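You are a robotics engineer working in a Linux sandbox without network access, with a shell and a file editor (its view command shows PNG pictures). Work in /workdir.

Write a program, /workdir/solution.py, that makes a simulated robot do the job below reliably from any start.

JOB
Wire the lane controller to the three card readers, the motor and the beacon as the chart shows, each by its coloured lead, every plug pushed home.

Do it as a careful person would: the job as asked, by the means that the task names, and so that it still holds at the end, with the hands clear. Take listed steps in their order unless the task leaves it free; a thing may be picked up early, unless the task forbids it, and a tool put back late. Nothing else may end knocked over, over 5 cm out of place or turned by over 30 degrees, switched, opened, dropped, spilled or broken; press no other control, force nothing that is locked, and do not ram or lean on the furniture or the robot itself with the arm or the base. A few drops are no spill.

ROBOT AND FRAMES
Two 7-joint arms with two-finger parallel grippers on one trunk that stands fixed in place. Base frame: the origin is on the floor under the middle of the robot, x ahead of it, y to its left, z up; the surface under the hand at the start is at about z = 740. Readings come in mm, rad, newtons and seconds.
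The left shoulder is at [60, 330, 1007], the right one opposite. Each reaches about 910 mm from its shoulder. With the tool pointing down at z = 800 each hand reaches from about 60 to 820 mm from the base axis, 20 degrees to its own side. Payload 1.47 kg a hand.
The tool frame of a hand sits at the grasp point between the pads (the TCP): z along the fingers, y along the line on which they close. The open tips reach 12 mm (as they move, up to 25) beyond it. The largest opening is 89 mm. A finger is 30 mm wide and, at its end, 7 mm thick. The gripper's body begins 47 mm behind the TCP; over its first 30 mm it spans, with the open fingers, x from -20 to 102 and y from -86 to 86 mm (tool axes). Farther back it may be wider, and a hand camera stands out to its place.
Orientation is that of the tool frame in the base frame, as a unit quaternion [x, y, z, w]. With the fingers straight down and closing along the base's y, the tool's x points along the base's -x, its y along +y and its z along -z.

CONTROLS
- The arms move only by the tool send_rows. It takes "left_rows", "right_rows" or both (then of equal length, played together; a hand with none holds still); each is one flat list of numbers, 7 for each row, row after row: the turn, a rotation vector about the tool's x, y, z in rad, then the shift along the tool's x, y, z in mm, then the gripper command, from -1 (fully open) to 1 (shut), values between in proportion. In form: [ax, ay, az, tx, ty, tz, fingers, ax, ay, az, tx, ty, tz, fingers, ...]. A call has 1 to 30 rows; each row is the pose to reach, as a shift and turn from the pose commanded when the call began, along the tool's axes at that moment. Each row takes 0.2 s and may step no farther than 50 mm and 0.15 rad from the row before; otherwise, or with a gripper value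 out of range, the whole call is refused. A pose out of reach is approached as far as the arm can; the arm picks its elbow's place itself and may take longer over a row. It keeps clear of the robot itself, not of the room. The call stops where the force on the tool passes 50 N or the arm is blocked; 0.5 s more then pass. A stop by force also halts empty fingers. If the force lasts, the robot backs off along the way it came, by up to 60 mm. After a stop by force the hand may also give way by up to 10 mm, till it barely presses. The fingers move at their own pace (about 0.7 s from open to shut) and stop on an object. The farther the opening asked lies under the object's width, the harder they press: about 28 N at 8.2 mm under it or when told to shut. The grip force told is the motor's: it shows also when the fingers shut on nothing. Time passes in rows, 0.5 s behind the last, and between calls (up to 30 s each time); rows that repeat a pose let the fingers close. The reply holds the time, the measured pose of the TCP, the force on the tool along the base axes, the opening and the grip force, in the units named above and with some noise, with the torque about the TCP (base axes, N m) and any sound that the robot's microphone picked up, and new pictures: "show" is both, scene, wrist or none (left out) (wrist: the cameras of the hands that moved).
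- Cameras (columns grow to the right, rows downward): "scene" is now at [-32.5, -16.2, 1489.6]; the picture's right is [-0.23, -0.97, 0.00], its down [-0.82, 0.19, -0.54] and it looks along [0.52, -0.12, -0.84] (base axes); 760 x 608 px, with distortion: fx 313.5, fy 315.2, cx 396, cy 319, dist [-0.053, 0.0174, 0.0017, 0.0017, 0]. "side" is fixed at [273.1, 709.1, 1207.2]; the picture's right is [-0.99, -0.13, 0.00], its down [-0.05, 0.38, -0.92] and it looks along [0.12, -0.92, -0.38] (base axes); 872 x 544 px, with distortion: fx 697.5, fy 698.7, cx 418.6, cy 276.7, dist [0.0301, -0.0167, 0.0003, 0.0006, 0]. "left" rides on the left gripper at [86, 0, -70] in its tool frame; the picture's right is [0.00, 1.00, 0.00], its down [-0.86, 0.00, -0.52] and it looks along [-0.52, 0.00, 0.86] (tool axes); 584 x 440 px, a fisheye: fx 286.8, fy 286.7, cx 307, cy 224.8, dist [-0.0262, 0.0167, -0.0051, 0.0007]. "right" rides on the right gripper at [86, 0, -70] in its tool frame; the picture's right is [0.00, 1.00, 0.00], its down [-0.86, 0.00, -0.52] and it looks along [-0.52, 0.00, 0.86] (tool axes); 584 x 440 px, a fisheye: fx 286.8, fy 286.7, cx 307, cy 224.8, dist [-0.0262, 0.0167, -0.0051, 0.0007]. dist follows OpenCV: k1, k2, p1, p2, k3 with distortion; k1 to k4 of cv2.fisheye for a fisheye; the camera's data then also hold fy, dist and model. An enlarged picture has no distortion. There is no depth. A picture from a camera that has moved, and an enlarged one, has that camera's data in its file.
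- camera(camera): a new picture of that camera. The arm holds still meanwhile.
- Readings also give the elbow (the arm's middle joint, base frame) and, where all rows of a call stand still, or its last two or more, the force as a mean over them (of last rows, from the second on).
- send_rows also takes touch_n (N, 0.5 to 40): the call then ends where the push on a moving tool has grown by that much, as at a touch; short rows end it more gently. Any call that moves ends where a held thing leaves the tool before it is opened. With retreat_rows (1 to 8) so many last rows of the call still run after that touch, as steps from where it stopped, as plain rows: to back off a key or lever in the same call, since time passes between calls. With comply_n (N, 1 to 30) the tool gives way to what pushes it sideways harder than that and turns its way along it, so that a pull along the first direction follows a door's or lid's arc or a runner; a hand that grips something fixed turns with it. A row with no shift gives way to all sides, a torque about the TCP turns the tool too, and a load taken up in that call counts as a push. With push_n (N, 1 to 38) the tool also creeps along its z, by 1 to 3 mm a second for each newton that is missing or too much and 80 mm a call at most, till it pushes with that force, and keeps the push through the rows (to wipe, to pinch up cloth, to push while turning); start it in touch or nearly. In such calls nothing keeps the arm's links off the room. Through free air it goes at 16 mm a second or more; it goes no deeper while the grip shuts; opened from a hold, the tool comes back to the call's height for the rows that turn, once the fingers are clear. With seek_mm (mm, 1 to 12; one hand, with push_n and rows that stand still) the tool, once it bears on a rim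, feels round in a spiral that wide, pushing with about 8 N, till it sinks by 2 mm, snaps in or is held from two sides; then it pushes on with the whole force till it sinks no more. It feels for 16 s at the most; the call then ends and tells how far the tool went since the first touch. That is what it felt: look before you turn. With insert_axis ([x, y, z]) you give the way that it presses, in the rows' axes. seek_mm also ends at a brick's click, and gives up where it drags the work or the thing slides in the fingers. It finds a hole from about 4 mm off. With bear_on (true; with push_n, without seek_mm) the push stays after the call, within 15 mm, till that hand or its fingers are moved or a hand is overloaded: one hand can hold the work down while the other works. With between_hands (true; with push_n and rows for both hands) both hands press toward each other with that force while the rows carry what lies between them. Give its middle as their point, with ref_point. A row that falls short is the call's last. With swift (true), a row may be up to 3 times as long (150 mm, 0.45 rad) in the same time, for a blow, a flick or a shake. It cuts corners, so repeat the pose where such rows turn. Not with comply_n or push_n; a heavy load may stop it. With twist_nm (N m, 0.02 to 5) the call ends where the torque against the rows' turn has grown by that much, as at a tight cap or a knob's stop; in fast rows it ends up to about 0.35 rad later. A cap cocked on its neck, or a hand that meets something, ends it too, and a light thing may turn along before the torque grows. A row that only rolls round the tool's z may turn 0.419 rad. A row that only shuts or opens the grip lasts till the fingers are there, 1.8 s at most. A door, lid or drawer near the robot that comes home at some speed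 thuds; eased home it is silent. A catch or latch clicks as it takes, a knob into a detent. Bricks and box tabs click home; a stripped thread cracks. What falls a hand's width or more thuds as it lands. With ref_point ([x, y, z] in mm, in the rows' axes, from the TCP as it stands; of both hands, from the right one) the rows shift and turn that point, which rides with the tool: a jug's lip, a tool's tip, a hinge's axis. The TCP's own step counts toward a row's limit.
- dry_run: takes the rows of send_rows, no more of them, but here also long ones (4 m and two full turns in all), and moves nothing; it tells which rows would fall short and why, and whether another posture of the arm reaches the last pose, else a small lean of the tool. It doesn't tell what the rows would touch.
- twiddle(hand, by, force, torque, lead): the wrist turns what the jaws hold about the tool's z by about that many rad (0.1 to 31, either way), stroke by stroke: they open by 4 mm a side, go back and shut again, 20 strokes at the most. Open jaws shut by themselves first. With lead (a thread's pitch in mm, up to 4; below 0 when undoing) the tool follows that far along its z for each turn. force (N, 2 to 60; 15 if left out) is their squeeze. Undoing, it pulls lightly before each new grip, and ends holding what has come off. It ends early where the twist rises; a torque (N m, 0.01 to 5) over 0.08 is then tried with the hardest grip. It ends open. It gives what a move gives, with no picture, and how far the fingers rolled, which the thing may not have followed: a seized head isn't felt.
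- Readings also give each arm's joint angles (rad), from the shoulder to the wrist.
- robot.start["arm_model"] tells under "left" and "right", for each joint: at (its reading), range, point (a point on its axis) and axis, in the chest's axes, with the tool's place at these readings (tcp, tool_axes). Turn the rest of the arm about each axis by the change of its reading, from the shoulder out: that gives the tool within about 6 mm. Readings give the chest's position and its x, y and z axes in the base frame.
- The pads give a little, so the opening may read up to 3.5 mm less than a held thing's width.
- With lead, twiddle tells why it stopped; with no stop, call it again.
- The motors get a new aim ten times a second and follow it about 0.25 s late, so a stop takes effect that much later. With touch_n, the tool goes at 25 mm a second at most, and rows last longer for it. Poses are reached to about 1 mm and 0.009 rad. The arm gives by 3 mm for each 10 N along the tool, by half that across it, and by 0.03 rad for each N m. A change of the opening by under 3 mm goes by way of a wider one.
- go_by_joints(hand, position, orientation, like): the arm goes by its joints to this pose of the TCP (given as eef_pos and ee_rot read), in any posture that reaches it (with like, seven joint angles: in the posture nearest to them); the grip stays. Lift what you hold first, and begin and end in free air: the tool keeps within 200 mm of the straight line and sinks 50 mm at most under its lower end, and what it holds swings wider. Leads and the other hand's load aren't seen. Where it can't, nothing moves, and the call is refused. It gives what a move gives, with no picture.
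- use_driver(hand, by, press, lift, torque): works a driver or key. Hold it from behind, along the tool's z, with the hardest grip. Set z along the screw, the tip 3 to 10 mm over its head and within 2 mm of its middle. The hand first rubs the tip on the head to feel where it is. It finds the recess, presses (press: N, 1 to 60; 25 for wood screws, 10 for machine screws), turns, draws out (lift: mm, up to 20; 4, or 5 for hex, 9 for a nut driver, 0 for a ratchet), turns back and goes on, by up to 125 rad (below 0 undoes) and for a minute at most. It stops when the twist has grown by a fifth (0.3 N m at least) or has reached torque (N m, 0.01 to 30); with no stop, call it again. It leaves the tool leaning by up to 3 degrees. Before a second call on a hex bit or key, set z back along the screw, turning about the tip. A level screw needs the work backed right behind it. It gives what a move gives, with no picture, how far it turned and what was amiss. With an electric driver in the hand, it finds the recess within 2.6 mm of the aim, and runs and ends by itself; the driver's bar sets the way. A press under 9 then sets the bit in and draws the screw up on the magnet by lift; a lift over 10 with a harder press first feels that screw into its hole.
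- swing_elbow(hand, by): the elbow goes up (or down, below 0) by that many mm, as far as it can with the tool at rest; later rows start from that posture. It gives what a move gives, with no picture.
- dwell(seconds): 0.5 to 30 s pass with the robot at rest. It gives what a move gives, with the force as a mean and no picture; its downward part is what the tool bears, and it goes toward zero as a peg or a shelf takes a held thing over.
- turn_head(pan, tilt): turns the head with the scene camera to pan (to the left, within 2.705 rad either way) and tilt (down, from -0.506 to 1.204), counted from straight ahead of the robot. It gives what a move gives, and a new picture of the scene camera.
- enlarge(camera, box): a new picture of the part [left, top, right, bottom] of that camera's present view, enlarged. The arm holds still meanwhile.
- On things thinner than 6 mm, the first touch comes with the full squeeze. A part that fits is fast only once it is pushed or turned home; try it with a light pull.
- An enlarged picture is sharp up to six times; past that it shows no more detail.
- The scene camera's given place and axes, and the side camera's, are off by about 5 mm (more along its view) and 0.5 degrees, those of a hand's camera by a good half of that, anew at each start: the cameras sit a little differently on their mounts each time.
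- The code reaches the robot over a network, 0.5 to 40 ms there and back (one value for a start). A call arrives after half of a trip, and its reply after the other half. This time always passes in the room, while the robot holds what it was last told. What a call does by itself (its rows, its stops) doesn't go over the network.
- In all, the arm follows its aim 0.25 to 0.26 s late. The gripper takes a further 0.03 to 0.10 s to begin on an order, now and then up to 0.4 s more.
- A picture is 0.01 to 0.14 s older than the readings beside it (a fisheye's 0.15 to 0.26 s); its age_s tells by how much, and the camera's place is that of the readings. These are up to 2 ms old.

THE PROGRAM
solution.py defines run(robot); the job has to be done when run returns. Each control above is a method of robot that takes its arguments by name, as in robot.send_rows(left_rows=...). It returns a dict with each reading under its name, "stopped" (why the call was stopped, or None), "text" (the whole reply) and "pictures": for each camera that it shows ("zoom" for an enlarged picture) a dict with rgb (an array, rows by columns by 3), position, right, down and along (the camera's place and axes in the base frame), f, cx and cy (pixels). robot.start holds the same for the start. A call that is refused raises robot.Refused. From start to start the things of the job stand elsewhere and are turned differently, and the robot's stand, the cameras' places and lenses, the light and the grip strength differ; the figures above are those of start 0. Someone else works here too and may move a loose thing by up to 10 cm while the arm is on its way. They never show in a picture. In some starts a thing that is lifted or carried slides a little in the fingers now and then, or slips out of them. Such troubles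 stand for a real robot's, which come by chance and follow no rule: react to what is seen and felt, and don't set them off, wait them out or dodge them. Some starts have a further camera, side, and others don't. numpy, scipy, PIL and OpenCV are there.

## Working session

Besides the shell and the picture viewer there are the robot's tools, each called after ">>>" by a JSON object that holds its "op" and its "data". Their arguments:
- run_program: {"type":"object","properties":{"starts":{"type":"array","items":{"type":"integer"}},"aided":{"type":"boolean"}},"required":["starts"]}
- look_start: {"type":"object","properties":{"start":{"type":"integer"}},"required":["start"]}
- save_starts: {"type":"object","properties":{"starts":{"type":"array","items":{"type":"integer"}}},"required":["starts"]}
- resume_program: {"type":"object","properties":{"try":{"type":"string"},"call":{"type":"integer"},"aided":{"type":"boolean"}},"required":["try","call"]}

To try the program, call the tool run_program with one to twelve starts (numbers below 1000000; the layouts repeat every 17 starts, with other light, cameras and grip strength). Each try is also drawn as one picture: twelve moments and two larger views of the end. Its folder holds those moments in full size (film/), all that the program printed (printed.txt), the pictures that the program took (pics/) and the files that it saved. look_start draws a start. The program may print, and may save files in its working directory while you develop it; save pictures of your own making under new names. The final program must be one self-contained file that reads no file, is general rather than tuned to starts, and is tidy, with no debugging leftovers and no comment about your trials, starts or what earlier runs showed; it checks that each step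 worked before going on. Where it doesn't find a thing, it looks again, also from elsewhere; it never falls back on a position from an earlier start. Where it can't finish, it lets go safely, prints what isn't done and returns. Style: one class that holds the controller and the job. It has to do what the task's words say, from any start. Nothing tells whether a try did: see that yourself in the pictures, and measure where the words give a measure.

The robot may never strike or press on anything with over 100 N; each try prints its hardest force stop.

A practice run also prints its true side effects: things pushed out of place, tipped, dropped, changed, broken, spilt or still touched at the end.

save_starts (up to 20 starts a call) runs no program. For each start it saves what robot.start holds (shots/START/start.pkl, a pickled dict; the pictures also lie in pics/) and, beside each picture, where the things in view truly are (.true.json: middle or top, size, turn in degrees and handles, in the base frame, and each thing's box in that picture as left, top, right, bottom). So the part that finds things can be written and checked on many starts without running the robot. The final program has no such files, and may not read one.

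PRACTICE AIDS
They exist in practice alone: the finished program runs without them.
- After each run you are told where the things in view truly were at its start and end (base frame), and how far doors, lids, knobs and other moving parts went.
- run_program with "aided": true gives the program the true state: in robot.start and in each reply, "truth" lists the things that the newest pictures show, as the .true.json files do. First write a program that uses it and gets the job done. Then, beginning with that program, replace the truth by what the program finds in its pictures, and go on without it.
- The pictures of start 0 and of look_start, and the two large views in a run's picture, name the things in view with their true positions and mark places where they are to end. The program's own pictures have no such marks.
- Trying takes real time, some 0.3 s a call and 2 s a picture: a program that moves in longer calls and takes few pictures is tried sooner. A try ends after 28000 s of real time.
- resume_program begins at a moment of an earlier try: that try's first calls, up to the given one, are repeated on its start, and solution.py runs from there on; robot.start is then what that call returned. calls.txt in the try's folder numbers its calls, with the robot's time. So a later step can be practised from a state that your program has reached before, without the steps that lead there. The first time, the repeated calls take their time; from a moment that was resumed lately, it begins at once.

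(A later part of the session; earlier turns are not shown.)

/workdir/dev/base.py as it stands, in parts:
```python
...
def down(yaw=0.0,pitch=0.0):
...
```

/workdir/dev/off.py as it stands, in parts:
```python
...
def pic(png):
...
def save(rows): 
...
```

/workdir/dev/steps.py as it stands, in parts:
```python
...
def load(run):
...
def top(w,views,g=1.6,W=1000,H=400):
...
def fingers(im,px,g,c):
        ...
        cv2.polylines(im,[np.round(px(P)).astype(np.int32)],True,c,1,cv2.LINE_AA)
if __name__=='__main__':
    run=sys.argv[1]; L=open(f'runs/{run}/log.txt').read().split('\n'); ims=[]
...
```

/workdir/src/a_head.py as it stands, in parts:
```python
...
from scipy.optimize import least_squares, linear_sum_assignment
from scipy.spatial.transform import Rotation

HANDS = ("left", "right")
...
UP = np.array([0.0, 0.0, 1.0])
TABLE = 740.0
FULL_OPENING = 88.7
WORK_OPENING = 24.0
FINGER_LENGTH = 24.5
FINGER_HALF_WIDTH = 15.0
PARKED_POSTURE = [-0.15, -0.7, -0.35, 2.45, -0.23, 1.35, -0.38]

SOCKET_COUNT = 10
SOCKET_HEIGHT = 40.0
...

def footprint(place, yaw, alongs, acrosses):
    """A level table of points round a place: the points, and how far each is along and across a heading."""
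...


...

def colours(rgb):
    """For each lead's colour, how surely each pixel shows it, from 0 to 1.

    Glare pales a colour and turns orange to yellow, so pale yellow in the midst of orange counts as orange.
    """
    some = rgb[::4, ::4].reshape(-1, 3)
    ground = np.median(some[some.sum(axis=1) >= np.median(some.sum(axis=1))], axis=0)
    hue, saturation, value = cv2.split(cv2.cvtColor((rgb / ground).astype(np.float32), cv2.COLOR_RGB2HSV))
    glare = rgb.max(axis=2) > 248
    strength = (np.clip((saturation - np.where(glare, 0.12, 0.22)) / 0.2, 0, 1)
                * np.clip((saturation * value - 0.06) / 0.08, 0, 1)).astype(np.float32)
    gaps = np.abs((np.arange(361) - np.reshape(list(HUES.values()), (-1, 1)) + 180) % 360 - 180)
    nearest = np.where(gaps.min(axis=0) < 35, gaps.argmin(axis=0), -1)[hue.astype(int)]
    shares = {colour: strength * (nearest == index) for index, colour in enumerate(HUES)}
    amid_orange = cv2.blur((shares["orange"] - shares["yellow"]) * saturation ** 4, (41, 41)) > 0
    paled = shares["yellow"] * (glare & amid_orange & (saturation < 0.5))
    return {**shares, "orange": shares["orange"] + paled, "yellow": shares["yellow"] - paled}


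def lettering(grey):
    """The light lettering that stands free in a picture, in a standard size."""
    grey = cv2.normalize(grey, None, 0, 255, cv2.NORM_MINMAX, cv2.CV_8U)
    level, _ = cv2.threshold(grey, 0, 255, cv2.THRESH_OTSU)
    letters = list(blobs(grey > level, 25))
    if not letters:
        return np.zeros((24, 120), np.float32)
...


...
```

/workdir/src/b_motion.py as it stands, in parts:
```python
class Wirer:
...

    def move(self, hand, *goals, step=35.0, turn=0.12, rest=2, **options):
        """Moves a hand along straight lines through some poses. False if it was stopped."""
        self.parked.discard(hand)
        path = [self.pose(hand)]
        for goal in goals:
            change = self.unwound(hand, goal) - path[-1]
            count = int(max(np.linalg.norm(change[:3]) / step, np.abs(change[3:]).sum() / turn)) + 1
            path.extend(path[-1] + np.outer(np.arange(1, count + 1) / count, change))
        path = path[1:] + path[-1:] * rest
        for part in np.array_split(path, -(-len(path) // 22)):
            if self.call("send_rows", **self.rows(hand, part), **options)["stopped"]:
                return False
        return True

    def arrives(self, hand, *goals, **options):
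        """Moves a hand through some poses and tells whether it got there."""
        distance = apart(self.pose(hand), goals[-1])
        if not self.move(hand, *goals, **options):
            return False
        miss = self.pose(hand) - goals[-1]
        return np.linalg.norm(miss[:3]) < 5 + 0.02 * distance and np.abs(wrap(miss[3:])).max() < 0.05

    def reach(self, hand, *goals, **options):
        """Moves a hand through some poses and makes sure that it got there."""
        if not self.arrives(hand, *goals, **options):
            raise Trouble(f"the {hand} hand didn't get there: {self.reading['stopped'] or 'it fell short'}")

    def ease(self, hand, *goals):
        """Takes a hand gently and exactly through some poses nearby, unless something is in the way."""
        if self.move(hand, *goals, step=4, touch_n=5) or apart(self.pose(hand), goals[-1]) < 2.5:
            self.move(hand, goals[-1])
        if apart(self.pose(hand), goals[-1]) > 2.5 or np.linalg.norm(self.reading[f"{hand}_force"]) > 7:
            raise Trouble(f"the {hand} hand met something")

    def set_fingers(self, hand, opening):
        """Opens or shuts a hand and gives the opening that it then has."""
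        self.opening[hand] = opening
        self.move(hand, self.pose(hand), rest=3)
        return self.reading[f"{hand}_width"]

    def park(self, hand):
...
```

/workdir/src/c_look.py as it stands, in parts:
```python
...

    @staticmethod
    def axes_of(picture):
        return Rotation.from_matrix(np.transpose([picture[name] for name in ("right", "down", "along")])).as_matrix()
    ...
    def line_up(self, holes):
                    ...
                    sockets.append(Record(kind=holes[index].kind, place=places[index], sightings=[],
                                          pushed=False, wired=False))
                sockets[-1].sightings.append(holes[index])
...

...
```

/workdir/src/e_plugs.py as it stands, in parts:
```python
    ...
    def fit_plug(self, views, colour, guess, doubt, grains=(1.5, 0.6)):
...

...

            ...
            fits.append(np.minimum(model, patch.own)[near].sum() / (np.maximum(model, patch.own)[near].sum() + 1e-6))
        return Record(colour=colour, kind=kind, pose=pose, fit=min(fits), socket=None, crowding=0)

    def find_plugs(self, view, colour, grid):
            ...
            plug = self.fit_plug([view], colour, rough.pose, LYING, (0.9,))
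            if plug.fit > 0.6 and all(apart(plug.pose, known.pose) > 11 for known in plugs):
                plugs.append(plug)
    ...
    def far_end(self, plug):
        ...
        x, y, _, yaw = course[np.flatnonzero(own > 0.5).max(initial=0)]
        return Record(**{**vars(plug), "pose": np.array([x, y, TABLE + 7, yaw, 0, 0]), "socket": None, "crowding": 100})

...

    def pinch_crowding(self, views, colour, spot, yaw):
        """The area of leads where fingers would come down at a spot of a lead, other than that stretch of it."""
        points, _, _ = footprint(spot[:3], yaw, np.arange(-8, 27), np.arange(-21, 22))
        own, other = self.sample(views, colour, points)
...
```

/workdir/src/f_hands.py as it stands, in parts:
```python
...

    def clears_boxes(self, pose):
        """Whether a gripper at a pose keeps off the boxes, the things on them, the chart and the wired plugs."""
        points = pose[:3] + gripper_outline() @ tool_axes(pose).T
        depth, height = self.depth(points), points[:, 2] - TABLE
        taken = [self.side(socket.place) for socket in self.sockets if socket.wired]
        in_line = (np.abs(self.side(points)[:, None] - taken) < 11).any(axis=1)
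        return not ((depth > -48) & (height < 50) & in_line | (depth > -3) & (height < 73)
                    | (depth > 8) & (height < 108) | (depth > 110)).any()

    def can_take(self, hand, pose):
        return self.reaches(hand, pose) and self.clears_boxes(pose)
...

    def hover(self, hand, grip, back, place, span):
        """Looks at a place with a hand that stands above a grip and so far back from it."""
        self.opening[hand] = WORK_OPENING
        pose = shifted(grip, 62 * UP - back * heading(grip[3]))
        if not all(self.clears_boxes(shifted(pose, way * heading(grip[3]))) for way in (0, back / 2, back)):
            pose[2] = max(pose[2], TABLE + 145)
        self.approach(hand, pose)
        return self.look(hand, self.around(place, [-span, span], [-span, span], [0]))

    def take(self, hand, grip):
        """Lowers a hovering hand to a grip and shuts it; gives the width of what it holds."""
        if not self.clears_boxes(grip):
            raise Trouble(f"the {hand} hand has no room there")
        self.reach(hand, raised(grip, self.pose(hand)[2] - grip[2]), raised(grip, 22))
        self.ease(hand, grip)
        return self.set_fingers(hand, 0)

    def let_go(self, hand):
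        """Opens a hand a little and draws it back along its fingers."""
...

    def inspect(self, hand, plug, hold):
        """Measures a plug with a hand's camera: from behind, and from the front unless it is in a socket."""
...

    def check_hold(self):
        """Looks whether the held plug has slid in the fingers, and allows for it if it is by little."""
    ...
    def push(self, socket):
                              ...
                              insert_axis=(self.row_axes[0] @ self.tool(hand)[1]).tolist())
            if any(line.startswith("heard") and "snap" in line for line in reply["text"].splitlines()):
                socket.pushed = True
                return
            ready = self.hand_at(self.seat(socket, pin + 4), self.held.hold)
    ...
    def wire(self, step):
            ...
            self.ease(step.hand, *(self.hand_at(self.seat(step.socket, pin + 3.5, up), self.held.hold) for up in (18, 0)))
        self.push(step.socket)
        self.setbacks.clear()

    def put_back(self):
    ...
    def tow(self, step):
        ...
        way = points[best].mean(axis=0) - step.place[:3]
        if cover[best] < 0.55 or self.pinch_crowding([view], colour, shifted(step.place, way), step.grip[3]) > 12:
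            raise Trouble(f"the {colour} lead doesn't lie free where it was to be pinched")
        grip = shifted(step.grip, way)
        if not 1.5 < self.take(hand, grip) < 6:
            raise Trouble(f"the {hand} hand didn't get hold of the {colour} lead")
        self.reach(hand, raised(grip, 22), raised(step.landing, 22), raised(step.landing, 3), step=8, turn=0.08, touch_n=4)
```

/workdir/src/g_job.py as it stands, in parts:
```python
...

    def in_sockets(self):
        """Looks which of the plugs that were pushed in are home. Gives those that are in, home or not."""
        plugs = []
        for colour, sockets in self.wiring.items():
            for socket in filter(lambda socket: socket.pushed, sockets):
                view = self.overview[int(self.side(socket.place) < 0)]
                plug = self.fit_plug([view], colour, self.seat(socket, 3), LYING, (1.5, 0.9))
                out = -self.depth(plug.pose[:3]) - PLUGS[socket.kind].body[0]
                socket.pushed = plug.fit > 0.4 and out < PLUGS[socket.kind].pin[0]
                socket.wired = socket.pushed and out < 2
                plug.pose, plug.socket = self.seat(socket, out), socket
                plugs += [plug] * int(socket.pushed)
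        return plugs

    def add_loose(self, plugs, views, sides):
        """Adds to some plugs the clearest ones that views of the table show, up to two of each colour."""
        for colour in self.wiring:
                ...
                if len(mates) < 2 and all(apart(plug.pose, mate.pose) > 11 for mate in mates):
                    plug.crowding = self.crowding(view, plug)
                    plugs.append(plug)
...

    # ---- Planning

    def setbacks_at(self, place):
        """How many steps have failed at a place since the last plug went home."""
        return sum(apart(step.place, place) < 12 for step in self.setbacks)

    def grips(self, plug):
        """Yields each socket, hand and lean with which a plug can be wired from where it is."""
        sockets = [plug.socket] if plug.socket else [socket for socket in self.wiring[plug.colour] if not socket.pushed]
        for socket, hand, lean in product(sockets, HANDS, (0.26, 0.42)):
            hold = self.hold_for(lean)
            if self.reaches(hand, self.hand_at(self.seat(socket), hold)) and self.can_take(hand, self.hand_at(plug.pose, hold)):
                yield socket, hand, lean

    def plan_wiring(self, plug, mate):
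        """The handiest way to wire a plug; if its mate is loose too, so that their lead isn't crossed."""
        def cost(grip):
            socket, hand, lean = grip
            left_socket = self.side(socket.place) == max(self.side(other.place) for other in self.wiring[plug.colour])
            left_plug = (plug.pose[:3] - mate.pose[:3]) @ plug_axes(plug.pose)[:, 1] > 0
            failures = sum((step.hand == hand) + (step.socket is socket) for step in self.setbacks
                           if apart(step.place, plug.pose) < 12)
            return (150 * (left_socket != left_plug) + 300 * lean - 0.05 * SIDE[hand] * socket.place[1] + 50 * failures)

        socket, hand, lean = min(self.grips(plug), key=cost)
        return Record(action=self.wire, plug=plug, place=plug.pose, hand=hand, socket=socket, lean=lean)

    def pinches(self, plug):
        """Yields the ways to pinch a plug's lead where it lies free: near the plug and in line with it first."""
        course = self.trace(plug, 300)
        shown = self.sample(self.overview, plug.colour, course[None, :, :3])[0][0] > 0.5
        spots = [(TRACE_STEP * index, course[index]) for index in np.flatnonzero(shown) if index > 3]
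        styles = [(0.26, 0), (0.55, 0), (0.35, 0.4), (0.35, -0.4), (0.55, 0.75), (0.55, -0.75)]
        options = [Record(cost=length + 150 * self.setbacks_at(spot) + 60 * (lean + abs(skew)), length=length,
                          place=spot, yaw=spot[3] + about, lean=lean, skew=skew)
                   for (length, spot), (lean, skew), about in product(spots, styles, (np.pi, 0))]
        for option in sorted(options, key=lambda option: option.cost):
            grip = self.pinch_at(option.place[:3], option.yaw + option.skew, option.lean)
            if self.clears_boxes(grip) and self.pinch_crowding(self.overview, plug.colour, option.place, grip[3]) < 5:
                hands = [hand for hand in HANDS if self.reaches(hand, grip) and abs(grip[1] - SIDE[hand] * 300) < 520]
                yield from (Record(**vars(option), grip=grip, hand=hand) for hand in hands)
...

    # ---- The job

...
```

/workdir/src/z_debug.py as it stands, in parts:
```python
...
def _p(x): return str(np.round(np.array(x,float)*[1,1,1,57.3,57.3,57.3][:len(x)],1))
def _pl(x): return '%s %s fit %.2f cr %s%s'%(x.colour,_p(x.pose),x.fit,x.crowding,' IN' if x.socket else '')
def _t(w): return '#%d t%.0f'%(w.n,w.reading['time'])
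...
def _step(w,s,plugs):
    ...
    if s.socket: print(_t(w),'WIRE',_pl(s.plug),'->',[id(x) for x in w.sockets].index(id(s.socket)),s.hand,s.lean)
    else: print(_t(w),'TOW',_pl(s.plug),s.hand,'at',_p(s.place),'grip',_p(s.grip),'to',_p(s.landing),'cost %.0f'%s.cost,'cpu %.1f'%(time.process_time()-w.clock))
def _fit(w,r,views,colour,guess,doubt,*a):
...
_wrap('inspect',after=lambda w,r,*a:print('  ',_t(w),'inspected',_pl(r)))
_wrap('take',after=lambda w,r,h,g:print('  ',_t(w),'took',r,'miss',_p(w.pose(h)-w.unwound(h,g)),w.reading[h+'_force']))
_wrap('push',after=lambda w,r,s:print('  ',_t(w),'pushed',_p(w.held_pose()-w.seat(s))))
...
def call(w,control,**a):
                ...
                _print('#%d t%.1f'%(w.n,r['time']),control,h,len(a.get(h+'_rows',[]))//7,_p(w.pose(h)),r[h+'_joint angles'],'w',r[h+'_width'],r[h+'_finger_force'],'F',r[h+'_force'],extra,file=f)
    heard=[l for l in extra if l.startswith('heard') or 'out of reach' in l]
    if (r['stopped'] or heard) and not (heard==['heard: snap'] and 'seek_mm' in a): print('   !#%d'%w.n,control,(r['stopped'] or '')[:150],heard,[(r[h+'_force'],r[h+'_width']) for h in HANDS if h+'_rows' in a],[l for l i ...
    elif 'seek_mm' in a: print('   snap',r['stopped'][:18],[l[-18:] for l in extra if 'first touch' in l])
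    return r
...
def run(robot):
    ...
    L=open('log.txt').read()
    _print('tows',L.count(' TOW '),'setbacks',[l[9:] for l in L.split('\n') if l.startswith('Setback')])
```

View /workdir/v/t.png

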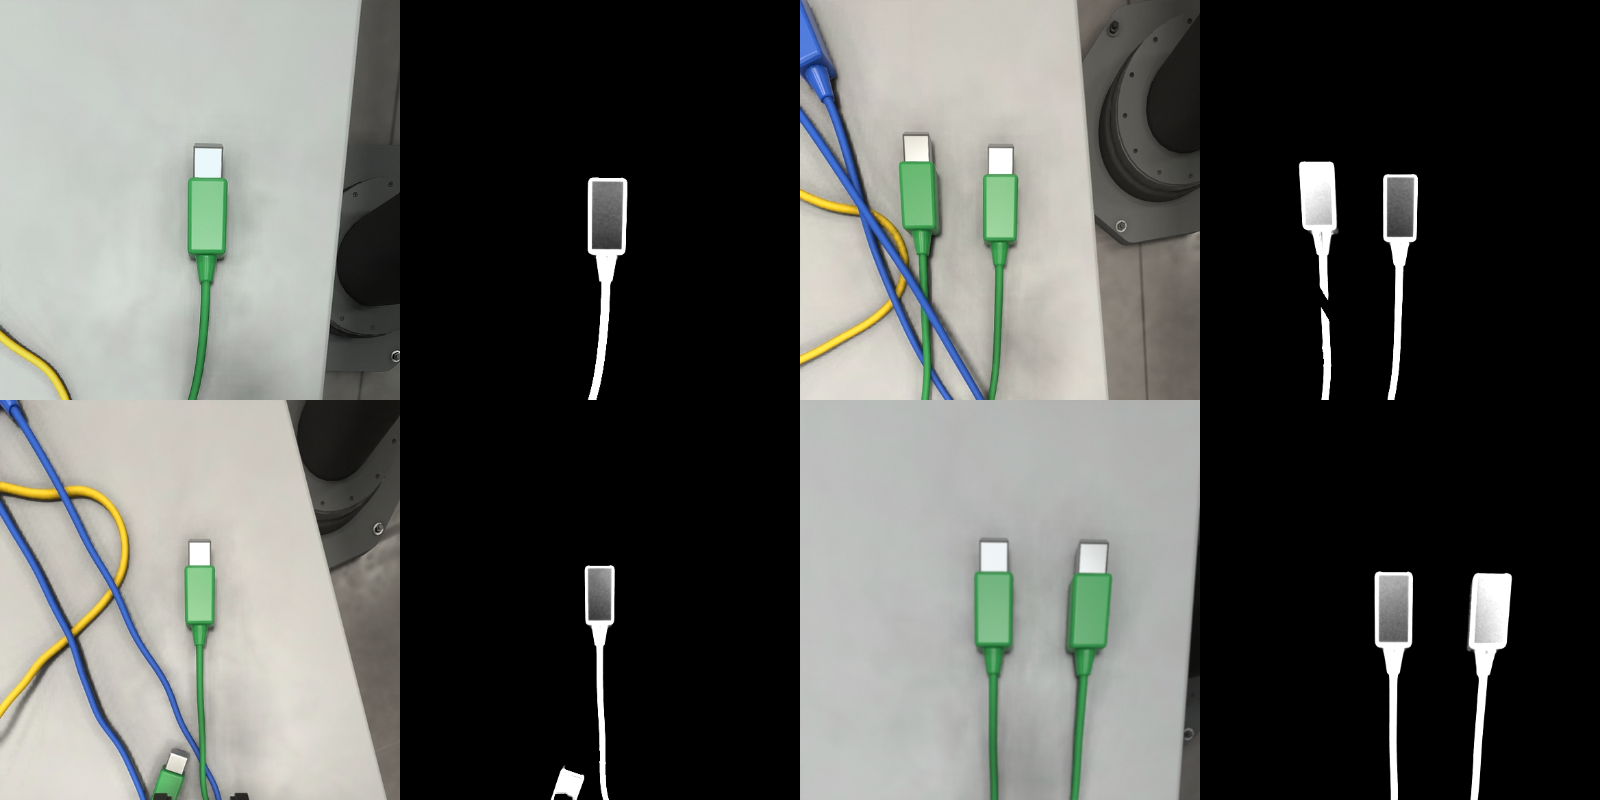

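```bash
cd /workdir && rm -rf src_v2 && cp -r src src_v2 && python3 - <<'EOF'
import re
def sub(f,a,b,cnt=1):
    s=open(f).read(); assert s.count(a)>=1,(f,a); open(f,'w').write(s.replace(a,b) if cnt==0 else s.replace(a,b,cnt))
def between(f,a,b,new):
    s=open(f).read(); i=s.index(a); j=s.index(b,i) if b else len(s); open(f,'w').write(s[:i]+new+s[j:])
A='src/a_head.py'
sub(A,"PARKED_POSTURE = [-0.15, -0.7, -0.35, 2.45, -0.23, 1.35, -0.38]\n","")
sub(A,"TABLE = 740.0\n","TABLE = 740.0\nTRANSIT = TABLE + 165\n")
sub(A,"from scipy.spatial.transform","from scipy.spatial.distance import cdist\nfrom scipy.spatial.transform")
sub(A,'''def footprint(place''','''def gaps(points, others):
    """The level distance from each of some points to the nearest of some others."""
    points = np.asarray(points)
    nearest = cdist(points[..., :2].reshape(-1, 2), np.asarray(others)[:, :2]).min(axis=1, initial=1000)
    return nearest.reshape(points.shape[:-1])


def footprint(place''')
between(A,'def colours(rgb):','def lettering','''def colours(rgb):
    """For each lead's colour, how surely each pixel shows it, from 0 to 1.

    A sheen pales a colour, so a pale patch near a strong one counts in full. Glare turns orange to
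    yellow as well, so pale yellow in the midst of orange counts as orange.
    """
    some = rgb[::4, ::4].reshape(-1, 3)
    ground = np.median(some[some.sum(axis=1) >= np.median(some.sum(axis=1))], axis=0)
    hue, saturation, value = cv2.split(cv2.cvtColor((rgb / ground).astype(np.float32), cv2.COLOR_RGB2HSV))
    glare = rgb.max(axis=2) > 248
    strength = (np.clip((saturation - np.where(glare, 0.12, 0.22)) / 0.2, 0, 1)
                * np.clip((saturation * value - 0.06) / 0.08, 0, 1)).astype(np.float32)
    offsets = np.abs((np.arange(361) - np.reshape(list(HUES.values()), (-1, 1)) + 180) % 360 - 180)
    nearest = np.where(offsets.min(axis=0) < 35, offsets.argmin(axis=0), -1)[hue.astype(int)]
    pale = (cv2.erode(saturation, np.ones((7, 7))) > 0.14) & (value > 0.7)
    shares = {}
    for index, colour in enumerate(HUES):
        near = cv2.blur(strength * (nearest == index) * (saturation > 0.45), (81, 81)) > 0.02
        shares[colour] = np.maximum(strength, pale & near) * (nearest == index)
    amid_orange = cv2.blur((shares["orange"] - shares["yellow"]) * saturation ** 4, (41, 41)) > 0
    paled = shares["yellow"] * (glare & amid_orange & (saturation < 0.5))
    return {**shares, "orange": shares["orange"] + paled, "yellow": shares["yellow"] - paled}


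''')
B='src/b_motion.py'
between(B,'    def move(self','', '''    def move(self, hand, *goals, step=35.0, turn=0.12, rest=2, **options):
        """Moves a hand along straight lines through some poses. False if it was stopped or fell short."""
        self.parked.discard(hand)
        path = [self.pose(hand)]
        for goal in goals:
            change = self.unwound(hand, goal) - path[-1]
            count = int(max(np.linalg.norm(change[:3]) / step, np.abs(change[3:]).sum() / turn)) + 1
            path.extend(path[-1] + np.outer(np.arange(1, count + 1) / count, change))
        path = path[1:] + path[-1:] * rest
        for part in np.array_split(path, -(-len(path) // 28)):
            stopped = self.call("send_rows", **self.rows(hand, part), **options)["stopped"]
            miss = self.pose(hand) - part[-1]
            if stopped or np.linalg.norm(miss[:3]) > 8 or np.abs(wrap(miss[3:])).max() > 0.05:
                return False
        return True

    def reach(self, hand, *goals, **options):
        """Moves a hand through some poses and makes sure that it got there."""
        if not self.move(hand, *goals, **options):
            raise Trouble(f"the {hand} hand {'was stopped' if self.reading['stopped'] else 'fell short'}")

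    def ease(self, hand, *goals):
        """Takes a hand gently and exactly through some poses nearby, unless something is in the way."""
        if self.move(hand, *goals[:-1], raised(goals[-1], 1), step=4, touch_n=5) or self.pose(hand)[2] < goals[-1][2] + 2:
            self.move(hand, goals[-1])
        if apart(self.pose(hand), goals[-1]) > 2.5 or np.linalg.norm(self.reading[f"{hand}_force"]) > 7:
            raise Trouble(f"the {hand} hand met something")

    def set_fingers(self, hand, opening):
        """Opens or shuts a hand and gives the opening that it then has."""
        self.opening[hand] = opening
        self.move(hand, self.pose(hand), rest=3)
        return self.reading[f"{hand}_width"]

    def swing(self, hand, pose):
        """Takes a hand by its joints to a pose in free air, with the elbow up, where it keeps off the walls."""
        self.parked.discard(hand)
        bearing = self.bearing(hand, pose)
        self.call("go_by_joints", hand=hand, position=pose[:3].tolist(),
                  orientation=Rotation.from_matrix(tool_axes(pose)).as_quat().tolist(),
                  like=[-SIDE[hand] * bearing, 0.2, 0, 1.6, 0, 1.3, SIDE[hand] * wrap(pose[3] - bearing)])

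    def travel(self, hand, pose):
        """Lifts an empty hand and takes it to a pose high over the table, in stages if it can't in one."""
        here = self.pose(hand)
        if here[2] < TRANSIT - 15:
            self.move(hand, raised(here, 30), self.over(hand, here), rest=0)
        for stages in (1, 2, 4):
            with suppress(self.robot.Refused):
                for stage in np.linspace(self.pose(hand), self.unwound(hand, pose), stages + 1)[1:]:
                    self.swing(hand, stage)
                return
        self.move(hand, pose)

    def over(self, hand, pose):
        """Where a hand travels to and from a pose: higher, and a little toward its shoulder."""
        return shifted(pose, max(TRANSIT - pose[2], 0) * UP - 30 * heading(self.bearing(hand, pose)))

    def park(self, hand):
        """Takes an empty hand up and to its own side, out of the scene camera's view."""
        if hand not in self.parked:
            self.travel(hand, np.array([300, SIDE[hand] * 460, TABLE + 280, 0, 0, 0]))
            self.parked.add(hand)

    def approach(self, hand, pose):
        """Brings an empty hand to a pose above the table, with the other one out of its way."""
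        self.park(HANDS[1 - HANDS.index(hand)])
        here = self.pose(hand)
        if apart(here, pose) > 140 or np.abs(wrap(here[3:] - pose[3:])).max() > 0.3:
            self.travel(hand, self.over(hand, pose))
        self.reach(hand, pose, rest=3)
''')
sub('src/c_look.py',"pushed=False, wired=False))","pushed=False, wired=False, home=None))")
E='src/e_plugs.py'
sub(E,"socket=None, crowding=0)","socket=None, covered=False, flanked=False)")
sub(E,"if plug.fit > 0.6 and all(","if plug.fit > 0.6 and self.depth(plug.pose[:3]) < -6 and all(")
between(E,'        return Record(**{**vars(plug), "pose": np.array([x, y, TABLE + 7','    def pinch_crowding','''        return Record(colour=plug.colour, kind=plug.kind, pose=np.array([x, y, TABLE + 7, yaw, 0, 0]),
                      socket=None, covered=True, flanked=True)

    def note_leads(self, view, plug):
        """Notes whether a lead covers a plug, and whether one flanks it where the fingers would come down."""
        points, along, across = footprint(plug.pose[:3], plug.pose[3], np.arange(-21, 23), np.arange(-20, 21))
        own, other = self.sample([view], plug.colour, points)
        own = own * (self.outline(view, plug.kind, plug.pose, project(view, points).reshape(-1, 2),
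                                  view.f / apart(view.place, plug.pose)).reshape(own.shape) < 0.02)
        on_top = np.abs(across) <= np.where(np.abs(along) < 14, 6, 2)
        flanks = [(side * across > 6) & (along < 12) for side in (1, -1)]
        plug.covered = (other[on_top] > 0.5).sum() > 10 or min((own[flank] > 0.5).sum() for flank in flanks) > 12
        plug.flanked = plug.flanked or any(((own + other)[flank] > 0.5).sum() > 6 for flank in flanks)

''')
F='src/f_hands.py'
between(F,'    def can_take','    @staticmethod\n    def hand_at','''    def can_take(self, hand, grip):
        """Whether a hand can look at a grip and then take it."""
        return self.reaches(hand, grip) and self.reaches(hand, self.hover_pose(grip, 40)) and self.clears_boxes(grip)

    def hover_pose(self, grip, back):
        """A pose above a grip and so far back from it; a higher one where the boxes are near."""
        pose = shifted(grip, 62 * UP - back * heading(grip[3]))
        if not all(self.clears_boxes(shifted(pose, way * heading(grip[3]))) for way in (0, back / 2, back)):
            pose[2] = max(pose[2], TABLE + 145)
        return pose

    @staticmethod
    def hold_for(plug, lean):
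        """A grip a little behind a plug's front. The fingertips stay off the table, and above a flanking lead."""
        clearance = 4.4 if plug.flanked and lean < 0.3 else 2.2
        ahead = FINGER_HALF_WIDTH * np.cos(lean) + FINGER_LENGTH * np.sin(lean) - 10
        below = FINGER_LENGTH * np.cos(lean) + FINGER_HALF_WIDTH * np.sin(lean) + clearance - PLUGS[plug.kind].body[2]
        return Record(lean=lean, offset=np.array([ahead, 0, -below]) @ tool_axes([0, 0, 0, 0, lean, 0]))

''')
between(F,'    def hover(self','    def let_go','''    def hover(self, hand, grip, back, place, span):
        """Looks at a place with a hand that stands above a grip and so far back from it, if it reaches there."""
        self.opening[hand] = WORK_OPENING
        pose = self.hover_pose(grip, back)
        self.approach(hand, pose if self.reaches(hand, pose) else self.hover_pose(grip, min(back, 40)))
        return self.look(hand, self.around(place, [-span, span], [-span, span], [0]))

    def lower(self, hand, grip):
        """Lowers a hovering hand to a grip."""
        if not self.clears_boxes(grip, 2):
            raise Trouble(f"the {hand} hand has no room there")
        self.reach(hand, raised(grip, self.pose(hand)[2] - grip[2]), raised(grip, 22))
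        self.ease(hand, grip)

''')
sub(F,'''    def clears_boxes(self, pose):
''','''    def clears_boxes(self, pose, margin=5):
''')
sub(F,"depth, height = self.depth(points), points[:, 2] - TABLE","depth, height = self.depth(points) + margin, points[:, 2] - TABLE")
sub(F,'''        return not ((depth > -48) & (height < 50) & in_line | (depth > -3) & (height < 73)
                    | (depth > 8) & (height < 108) | (depth > 110)).any()''','''        return not ((depth > -45) & (height < 50) & in_line | (depth > 0) & (height < 73)
                    | (depth > 11) & (height < 108) | (depth > 113)).any()''')
between(F,'    def inspect(self','    def check_hold','''    def inspect(self, hand, plug, lean):
        """Measures a plug with a hand's camera: from above, and from the front unless it is in a socket."""
        hold = self.hold_for(plug, lean)
        views = [self.hover(hand, self.hand_at(plug.pose, hold), 100, plug.pose[:3], 70)]
        found = self.find_plugs(views[0], plug.colour, sheet(plug.pose[:3], *self.row_axes[:2], 140, 140, 0.7))
        seen = min(found, key=lambda other: apart(other.pose, plug.pose), default=None)
        if seen is None or apart(seen.pose, plug.pose) > 30:
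            raise Trouble(f"a {plug.colour} plug isn't where it was seen")
        if not plug.socket:
            views.append(self.hover(hand, self.hand_at(seen.pose, hold), 0, seen.pose[:3], 40))
            seen = self.fit_plug(views, plug.colour, seen.pose, PROPPED)
            if not TABLE + 4 < seen.pose[2] < TABLE + 25:
                raise Trouble(f"a {plug.colour} plug doesn't lie on the table")
            if seen.pose[2] < TABLE + 10.5:
                seen.pose[[2, 4]] = TABLE + 7, 0
        self.note_leads(views[0], seen)
        return seen

    def pick(self, step):
        """Takes a plug by its body. The fingers first close just short of it, to feel for a lead between them."""
        hand, plug = step.hand, self.inspect(step.hand, step.plug, step.lean)
        if plug.covered:
            raise Trouble(f"a lead lies across a {plug.colour} plug")
        self.lower(hand, self.hand_at(plug.pose, self.hold_for(plug, step.lean)))
        _, broad, narrow = 2 * np.array(PLUGS[plug.kind].body)
        if plug.flanked and self.set_fingers(hand, broad + 1) > broad + 2:
            raise Trouble(f"a lead lies against a {plug.colour} plug")
        width = self.set_fingers(hand, 0)
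        if abs(width - narrow) < min(abs(width - broad), 1.0):
            self.standing.append(plug.pose)
            raise Trouble(f"a {plug.colour} plug stands on its narrow side")
        if abs(width - broad) > 1.5:
            raise Trouble(f"the {hand} hand didn't get hold of a {plug.colour} plug")
        origin = self.seat(step.socket, 130, 7 - SOCKET_HEIGHT) if step.plug.socket else plug.pose
        self.held = Record(hand=hand, colour=plug.colour, hold=self.hold_on(hand, plug.pose), origin=origin)

    def carry(self, plug_pose):
        """Lifts the held plug over the wired ones and brings it to a pose, without tugging at its lead."""
        start, end = (np.array([*pose[:2], TABLE + 68, pose[3], 0, 0]) for pose in (self.held_pose(), plug_pose))
        clear = [shifted(pose, -max(self.depth(pose[:3]) + 60, 0) * self.row_axes[0]) for pose in (start, end)]
        way = [self.hand_at(pose, self.held.hold) for pose in (start, *clear, end, plug_pose)]
        self.reach(self.held.hand, *way, step=12, turn=0.1, touch_n=5 + 2 * min(self.setbacks_at(self.held.origin), 3))

''')
sub(F,'''            if any(line.startswith("heard") and "snap" in line for line in reply["text"].splitlines()):
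                socket.pushed = True
                return''','''            snapped = any(line.startswith("heard") and "snap" in line for line in reply["text"].splitlines())
            if snapped or self.depth(self.held_pose()[:3]) > self.depth(self.seat(socket, 2.5)[:3]):
                socket.pushed, socket.home = True, None
                return''')
sub(F,"        self.push(step.socket)\n        self.setbacks.clear()\n","        self.push(step.socket)\n")
between(F,'        grip = shifted(step.grip, way)','','''        grip = shifted(step.grip, way)
        self.lower(hand, grip)
        if not 1.5 < self.set_fingers(hand, 0) < 6:
            raise Trouble(f"the {hand} hand didn't get hold of the {colour} lead")
        self.reach(hand, raised(grip, 20), raised(step.landing, 20), step=8, turn=0.08, touch_n=5)
        self.move(hand, raised(step.landing, 6), step=4, touch_n=4)
''')
G='src/g_job.py'
between(G,'    def in_sockets','    def add_loose','''    def in_sockets(self):
        """Looks which of the plugs that were pushed in are still home. Gives those that are in, home or not."""
        plugs = []
        for colour, sockets in self.wiring.items():
            for socket in filter(lambda socket: socket.pushed, sockets):
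                view = self.overview[int(self.side(socket.place) < 0)]
                plug = self.fit_plug([view], colour, self.seat(socket, 3), LYING, (1.5, 0.9))
                out = -self.depth(plug.pose[:3]) - PLUGS[socket.kind].body[0]
                socket.home = np.clip(out, 0, 1.5) if socket.home is None else socket.home
                socket.pushed = plug.fit > 0.4 and out < PLUGS[socket.kind].pin[0]
                socket.wired = socket.pushed and out < socket.home + 1.5
                plug.pose, plug.socket = self.seat(socket, out), socket
                plugs += [plug] * int(socket.pushed)
        return plugs

''')
sub(G,"plug.crowding = self.crowding(view, plug)","self.note_leads(view, plug)")
between(G,'    # ---- Planning','    # ---- The job','''    # ---- Planning

    def setbacks_at(self, place, radius=12):
        """How many steps have failed at a place."""
        return sum(apart(step.place, place) < radius for step in self.setbacks)

    def grips(self, plug):
        """Yields each socket, hand and lean with which a plug can be wired from where it is."""
        sockets = [plug.socket] if plug.socket else [socket for socket in self.wiring[plug.colour] if not socket.pushed]
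        for socket, hand, lean in product(sockets, HANDS, (0.1, 0.26, 0.42)):
            hold = self.hold_for(plug, lean)
            if self.reaches(hand, self.hand_at(self.seat(socket), hold)) and self.can_take(hand, self.hand_at(plug.pose, hold)):
                yield socket, hand, lean

    def plan_wiring(self, plug, mate):
        """The handiest way to wire a plug. A lead's first plug goes back along it, uncrossed, to leave its mate free."""
        failed = [step for step in self.setbacks if apart(step.place, plug.pose) < 12]
        steps = []
        for socket, hand, lean in self.grips(plug):
            cost = (100 * abs(lean - (0.1 if plug.flanked else 0.25)) - 0.02 * SIDE[hand] * (socket.place[1] + plug.pose[1])
                    + sum(100 + 20 * (step.hand == hand) + 20 * (step.socket is socket) for step in failed))
            if not mate.socket:
                way = unit(socket.place - np.mean([other.place for other in self.wiring[plug.colour]], axis=0))
                crossed = (way @ self.row_axes[1] > 0) != ((plug.pose[:3] - mate.pose[:3]) @ plug_axes(plug.pose)[:, 1] > 0)
                cost += 40 * crossed + 40 * (1 + way @ heading(plug.pose[3]))
            steps.append(Record(action=self.wire, plug=plug, place=plug.pose, hand=hand, socket=socket, lean=lean, cost=cost))
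        return min(steps, key=lambda step: step.cost, default=None)

    def pinches(self, plug, course):
        """Yields the ways to pinch a plug's lead where it lies free: near the plug and in line with it first."""
        shown = self.sample(self.overview, plug.colour, course[None, :, :3])[0][0] > 0.5
        styles = [(0.26, 0), (0.55, 0), (0.35, 0.4), (0.35, -0.4), (0.55, 0.75), (0.55, -0.75)]
        options = [Record(cost=4 * index + 150 * self.setbacks_at(course[index], 25) + 100 * (lean + abs(skew)),
                          index=index, place=course[index], yaw=course[index, 3] + about, lean=lean, skew=skew)
                   for index, (lean, skew), about in product(np.flatnonzero(shown[3::2]) * 2 + 3, styles, (np.pi, 0))]
        for option in sorted(options, key=lambda option: option.cost):
            grip = self.pinch_at(option.place[:3], option.yaw + option.skew, option.lean)
            if self.clears_boxes(grip) and self.pinch_crowding(self.overview, plug.colour, option.place, grip[3], 24) < 5:
                yield from (Record(**vars(option), grip=grip, hand=hand) for hand in HANDS
                            if self.can_take(hand, grip) and SIDE[hand] * grip[1] > -220)

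    def leads_seen(self):
        """For each colour, the places on the table where its lead is seen."""
        points, _, _ = footprint([*self.row_middle[:2], TABLE + 3], self.row_yaw, np.arange(-340, 0, 3.0),
                                 np.arange(-560, 560, 3.0))
        return {colour: points[self.sample(self.overview, colour, points)[0] > 0.5] for colour in self.wiring}

    def plan_landing(self, plug, mate, pinch, clutter, fixed):
        """Where best to draw a pinched lead in a straight line. Its plug follows like a trailer."""
        rod = (plug.pose[:3] - pinch.place[:3]) * [1, 1, 0]
        rod_yaw, rod_length = np.arctan2(rod[1], rod[0]), np.linalg.norm(rod)
        lengths, angles = np.meshgrid(np.arange(15, 271, 15), np.linspace(-1.75, 1.75, 15))
        turns = 2 * np.arctan(np.tan(angles / 2) * np.exp(-lengths / rod_length)) - angles
        spots = pinch.place[:3] - lengths[..., None] * heading(rod_yaw - angles)
        places = spots + rod_length * heading(rod_yaw + turns) + 4 * UP
        room = gaps(places, clutter)
        costs = (0.4 * lengths + 30 * np.abs(turns) + 3 * np.maximum(self.depth(places) + 95, 0)
                 + np.maximum(35 + 0.1 * rod_length - room, 0) * 10 + np.maximum(12 - room, 0).cumsum(axis=1) * 3
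                 + 500 * (gaps(spots, fixed) < 16).cumsum(axis=1).clip(0, 1))
        allowed = ((gaps(places, [plug.pose]) > 30 + 0.1 * rod_length) & (self.depth(spots) > -300)
                   & (np.abs(self.side(spots)) < self.side(self.sockets[0].place) + 130))
        if mate.socket:
            allowed &= gaps(spots, [mate.pose]) + TRACE_STEP * pinch.index < LEAD_REACH
        rolls = (-1) ** len(self.standing) * np.array([0.95, -0.95]) if plug.standing else [0]
        for at, roll in product(sorted(zip(*np.nonzero(allowed)), key=lambda at: costs[at])[:25], rolls):
            landing = self.unwound(pinch.hand, self.pinch_at(spots[at], pinch.yaw + turns[at], pinch.lean, roll))
            way = np.linspace(self.unwound(pinch.hand, pinch.grip), landing, 6)
            laid = Record(**{**vars(plug), "pose": np.array([*places[at], plug.pose[3] + turns[at], 0, 0])})
            if (abs(way[-1, 3] - way[0, 3]) < 2.6 and self.can_take(pinch.hand, landing) and any(self.grips(laid))
                    and all(self.clears_boxes(raised(pose, 20)) for pose in way)):
                return Record(action=self.tow, plug=plug, place=pinch.place, hand=pinch.hand, socket=None,
                              grip=pinch.grip, landing=landing, laid=laid, cost=pinch.cost + costs[at])
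        return None

    def plan_tow(self, plug, mate):
        """The handiest way to tow a plug to where it can be taken; it is rolled over if it stands on its side."""
        course, seen = self.trace(plug, 300), self.leads_seen()
        own = seen.pop(plug.colour)
        fixed = np.vstack([own[:0]] + [seen[colour] for colour in seen if any(socket.pushed for socket in self.wiring[colour])])
        tows = []
        for pinch in islice(self.pinches(plug, course), 40):
            towed = (gaps(own, [plug.pose]) < 22) | (gaps(own, course[:pinch.index + 8]) < 10)
            tows.append(self.plan_landing(plug, mate, pinch, np.vstack([own[~towed], *seen.values()]), fixed))
        return min(filter(None, tows), key=lambda tow: tow.cost, default=None)

    def drape(self, colour):
        """Where a lead will hang once it is wired: from its sockets down to a point between them."""
        ends = [self.seat(socket, 14)[:3] for socket in self.wiring[colour]]
        tip = np.mean(ends, axis=0) - np.sqrt(max(LEAD_REACH ** 2 - apart(*ends) ** 2, 0)) / 2 * self.row_axes[0]
        return np.vstack([np.linspace(end, tip, 20) for end in ends])

    def rank(self, pair, plugs):
        """When a lead is to be wired, the lower the sooner.

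        One that is begun goes first, then those near the boxes. One waits that lies under a loose lead, or
        that would come to hang over a loose plug.
        """
        if any(plug.socket for plug in pair):
            return -400
        others = [plug for plug in plugs if not plug.socket and plug.colour != pair[0].colour]
        rank = 80 * sum(plug.covered for plug in pair) - max(self.depth(plug.pose[:3]) for plug in pair)
        rank += 90 * sum(gaps([plug.pose], self.drape(pair[0].colour))[0] < 25 for plug in others)
        courses = np.array([self.trace(plug, LEAD_REACH // 2)[:, :3] for plug in pair])
        line = np.linspace(courses[:, :-1], courses[:, 1:], TRACE_STEP, endpoint=False).reshape(1, -1, 3)
        hidden = sum((self.sample(self.overview, colour, line)[0] > 0.5).sum() for colour in {plug.colour for plug in others})
        return rank + min(8 * hidden, 100)

    def next_step(self, plugs):
        """The next plug to wire or, if the lead whose turn it is has none that can be taken, to tow."""
        tasks = []
        for colour in self.wiring:
            pair = [plug for plug in plugs if plug.colour == colour]
            rank = self.rank(pair, plugs) if pair else 0
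            tows_failed = sum(step.socket is None and step.plug.colour == colour for step in self.setbacks)
            for plug, mate in permutations(pair, 2):
                if plug.socket and plug.socket.wired:
                    continue
                plug.standing = any(apart(plug.pose, pose) < 12 for pose in self.standing)
                wiring = None if plug.standing else self.plan_wiring(plug, mate)
                if wiring:
                    tasks.append((rank + wiring.cost + 100 * plug.covered, wiring, plug, mate))
                if not plug.socket:
                    delay = 220 if wiring else 70 + 0.3 * max(self.depth(plug.pose[:3]) + 100, 0)
                    tasks.append((rank + delay + 90 * tows_failed, None, plug, mate))
        steps = (wiring or self.plan_tow(plug, mate) for _, wiring, plug, mate in sorted(tasks, key=lambda task: task[0]))
        return next(filter(None, steps), None)

''')
sub(E,"def pinch_crowding(self, views, colour, spot, yaw):","def pinch_crowding(self, views, colour, spot, yaw, span):")
sub(E,"np.arange(-8, 27), np.arange(-21, 22))","np.arange(14 - span, span + 4), np.arange(-span, span + 1))")
sub(F,"step.grip[3]) > 12:","step.grip[3], 20) > 12:")
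Z='src/z_debug.py'
sub(Z,"def _pl(x): return '%s %s fit %.2f cr %s%s'%(x.colour,_p(x.pose),x.fit,x.crowding,' IN' if x.socket else '')","def _pl(x): return '%s %s fit %.2f%s%s%s'%(x.colour,_p(x.pose),getattr(x,'fit',0),' COV'*int(x.covered),' fl'*int(x.flanked),' IN' if x.socket else '')")
sub(Z,"'cost %.0f'%s.cost,","'laid',_p(s.laid.pose[:4]),'cost %.0f'%s.cost,")
sub(Z,"_wrap('take',after=lambda w,r,h,g:print('  ',_t(w),'took',r,'miss',_p(w.pose(h)-w.unwound(h,g)),w.reading[h+'_force']))","_wrap('lower',after=lambda w,r,h,g:print('  ',_t(w),'lowered miss',_p(w.pose(h)-w.unwound(h,g)),w.reading[h+'_force']))\n_wrap('set_fingers',after=lambda w,r,h,o:o<20 and print('  ',_t(w),'took',r,'asked',o,w.reading[h+'_finger_force']))")
sub(Z,"print('   snap',r['stopped'][:18],","print('   snap',str(r['stopped'])[:18],")
sub(Z,"or 'out of reach' in l]","or 'out of reach' in l or 'leant' in l]")
sub(Z,"""_print('tows',L.count(' TOW '),'setbacks',[l[9:] for l in L.split('\\n') if l.startswith('Setback')])""","""_print('steps',L.count(' WIRE ')+L.count(' TOW '),'tows',L.count(' TOW '),'setbacks',L.count('Setback'),'leant',L.count('leant'),'refused',L.count('REFUSED'))""")
EOF
./build.sh; cat > dev/t_plan.py <<'EOF'
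import sys; sys.path.insert(0,'dev')
from steps import *
import time
def draw(w,views,plugs,step,label=''):
    im,px=top(w,views); I=lambda p:tuple(np.round(px(p)).astype(int))
    for p in plugs:
        if not p.socket: cv2.line(im,I(p.pose),I(p.pose[:3]+30*S.heading(p.pose[3])),(255,0,0) if p.covered else (0,0,255) if p.flanked else (0,0,0),1+int(p.covered),cv2.LINE_AA)
    if step is not None:
        cv2.circle(im,I(step.plug.pose),13,(255,0,255),1,cv2.LINE_AA)
        if step.socket is None:
            fingers(im,px,step.grip,(255,0,255)); fingers(im,px,step.landing,(0,255,255))
            cv2.arrowedLine(im,I(step.grip),I(step.landing),(0,255,255),1,cv2.LINE_AA)
            q=step.laid.pose; cv2.arrowedLine(im,I(q[:3]-14*S.heading(q[3])),I(q[:3]+27*S.heading(q[3])),(255,0,255),2,cv2.LINE_AA)
        else: cv2.line(im,I(step.plug.pose),I(step.socket.place),(255,0,255),1,cv2.LINE_AA)
    cv2.putText(im,label,(5,240),0,0.6,(255,0,255),1)
    return im
if __name__=='__main__':
  ims=[]
  for a in sys.argv[1:]:
    run,idx=a.split(':'); all_=load(run)
    for i in idx.split(','):
        force=i[-1]=='t'; k,w,pp=all_[int(i.rstrip('t'))]
        w.overview=views=[w.view_of('scene',pic(p)) for p in pp]; w.setbacks=[]
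        for s in w.sockets: s.home=None
        t=time.time(); plugs=w.in_sockets(); w.add_loose(plugs,views,(230,-230)); t1=time.time()
        step=w.next_step(plugs)
        while force and step and step.socket and len(w.setbacks)<6: w.setbacks.append(step); step=w.next_step(plugs)
        print(run,i,k,len(plugs),'%.1f %.1f'%(t1-t,time.time()-t1),step and (step.plug.colour,step.hand,getattr(step,'lean','tow'),int(step.cost)))
        ims.append(draw(w,views,plugs,step,f'{run} {i}'))
  save([ims[i:i+3] for i in range(0,len(ims),3)])
EOF
rm -f v/t.png; python3 dev/t_plan.py 016_start0:0,5t,13t 016_start8:0,2,3t,14t 016_start9:0,1,2,7t,12t 016_start10:0,9t,14 2>&1 | tail -30
```

```text
016_start0 0 30 10 6.1 2.7 ('orange', 'right', 0.26, -1)
016_start0 5t 132 9 9.5 3.8 ('blue', 'right', 'tow', 196)
016_start0 13t 268 9 5.7 2.9 ('blue', 'right', 'tow', 198)
016_start8 0 30 10 4.6 2.6 ('yellow', 'left', 0.1, -5)
016_start8 2 70 10 4.7 1.9 ('yellow', 'left', 0.1, -5)
016_start8 3t 90 10 5.2 4.2 ('yellow', 'right', 'tow', 433)
016_start8 14t 232 10 2.5 2.2 ('yellow', 'right', 'tow', 433)
016_start9 0 34 10 5.5 2.6 ('yellow', 'left', 0.26, 36)
016_start9 1 47 10 4.6 2.7 ('orange', 'right', 0.26, -7)
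016_start9 2 59 10 5.7 1.9 ('yellow', 'left', 0.26, -4)
016_start9 7t 149 10 6.5 9.8 ('red', 'right', 0.1, -8)
016_start9 12t 213 9 6.5 2.3 ('red', 'left', 'tow', 304)
016_start10 0 38 10 6.4 2.1 ('orange', 'right', 0.26, 1)
016_start10 9t 165 10 3.6 4.7 ('yellow', 'left', 'tow', 380)
016_start10 14 247 10 2.3 1.7 ('blue', 'left', 'tow', 228)
```

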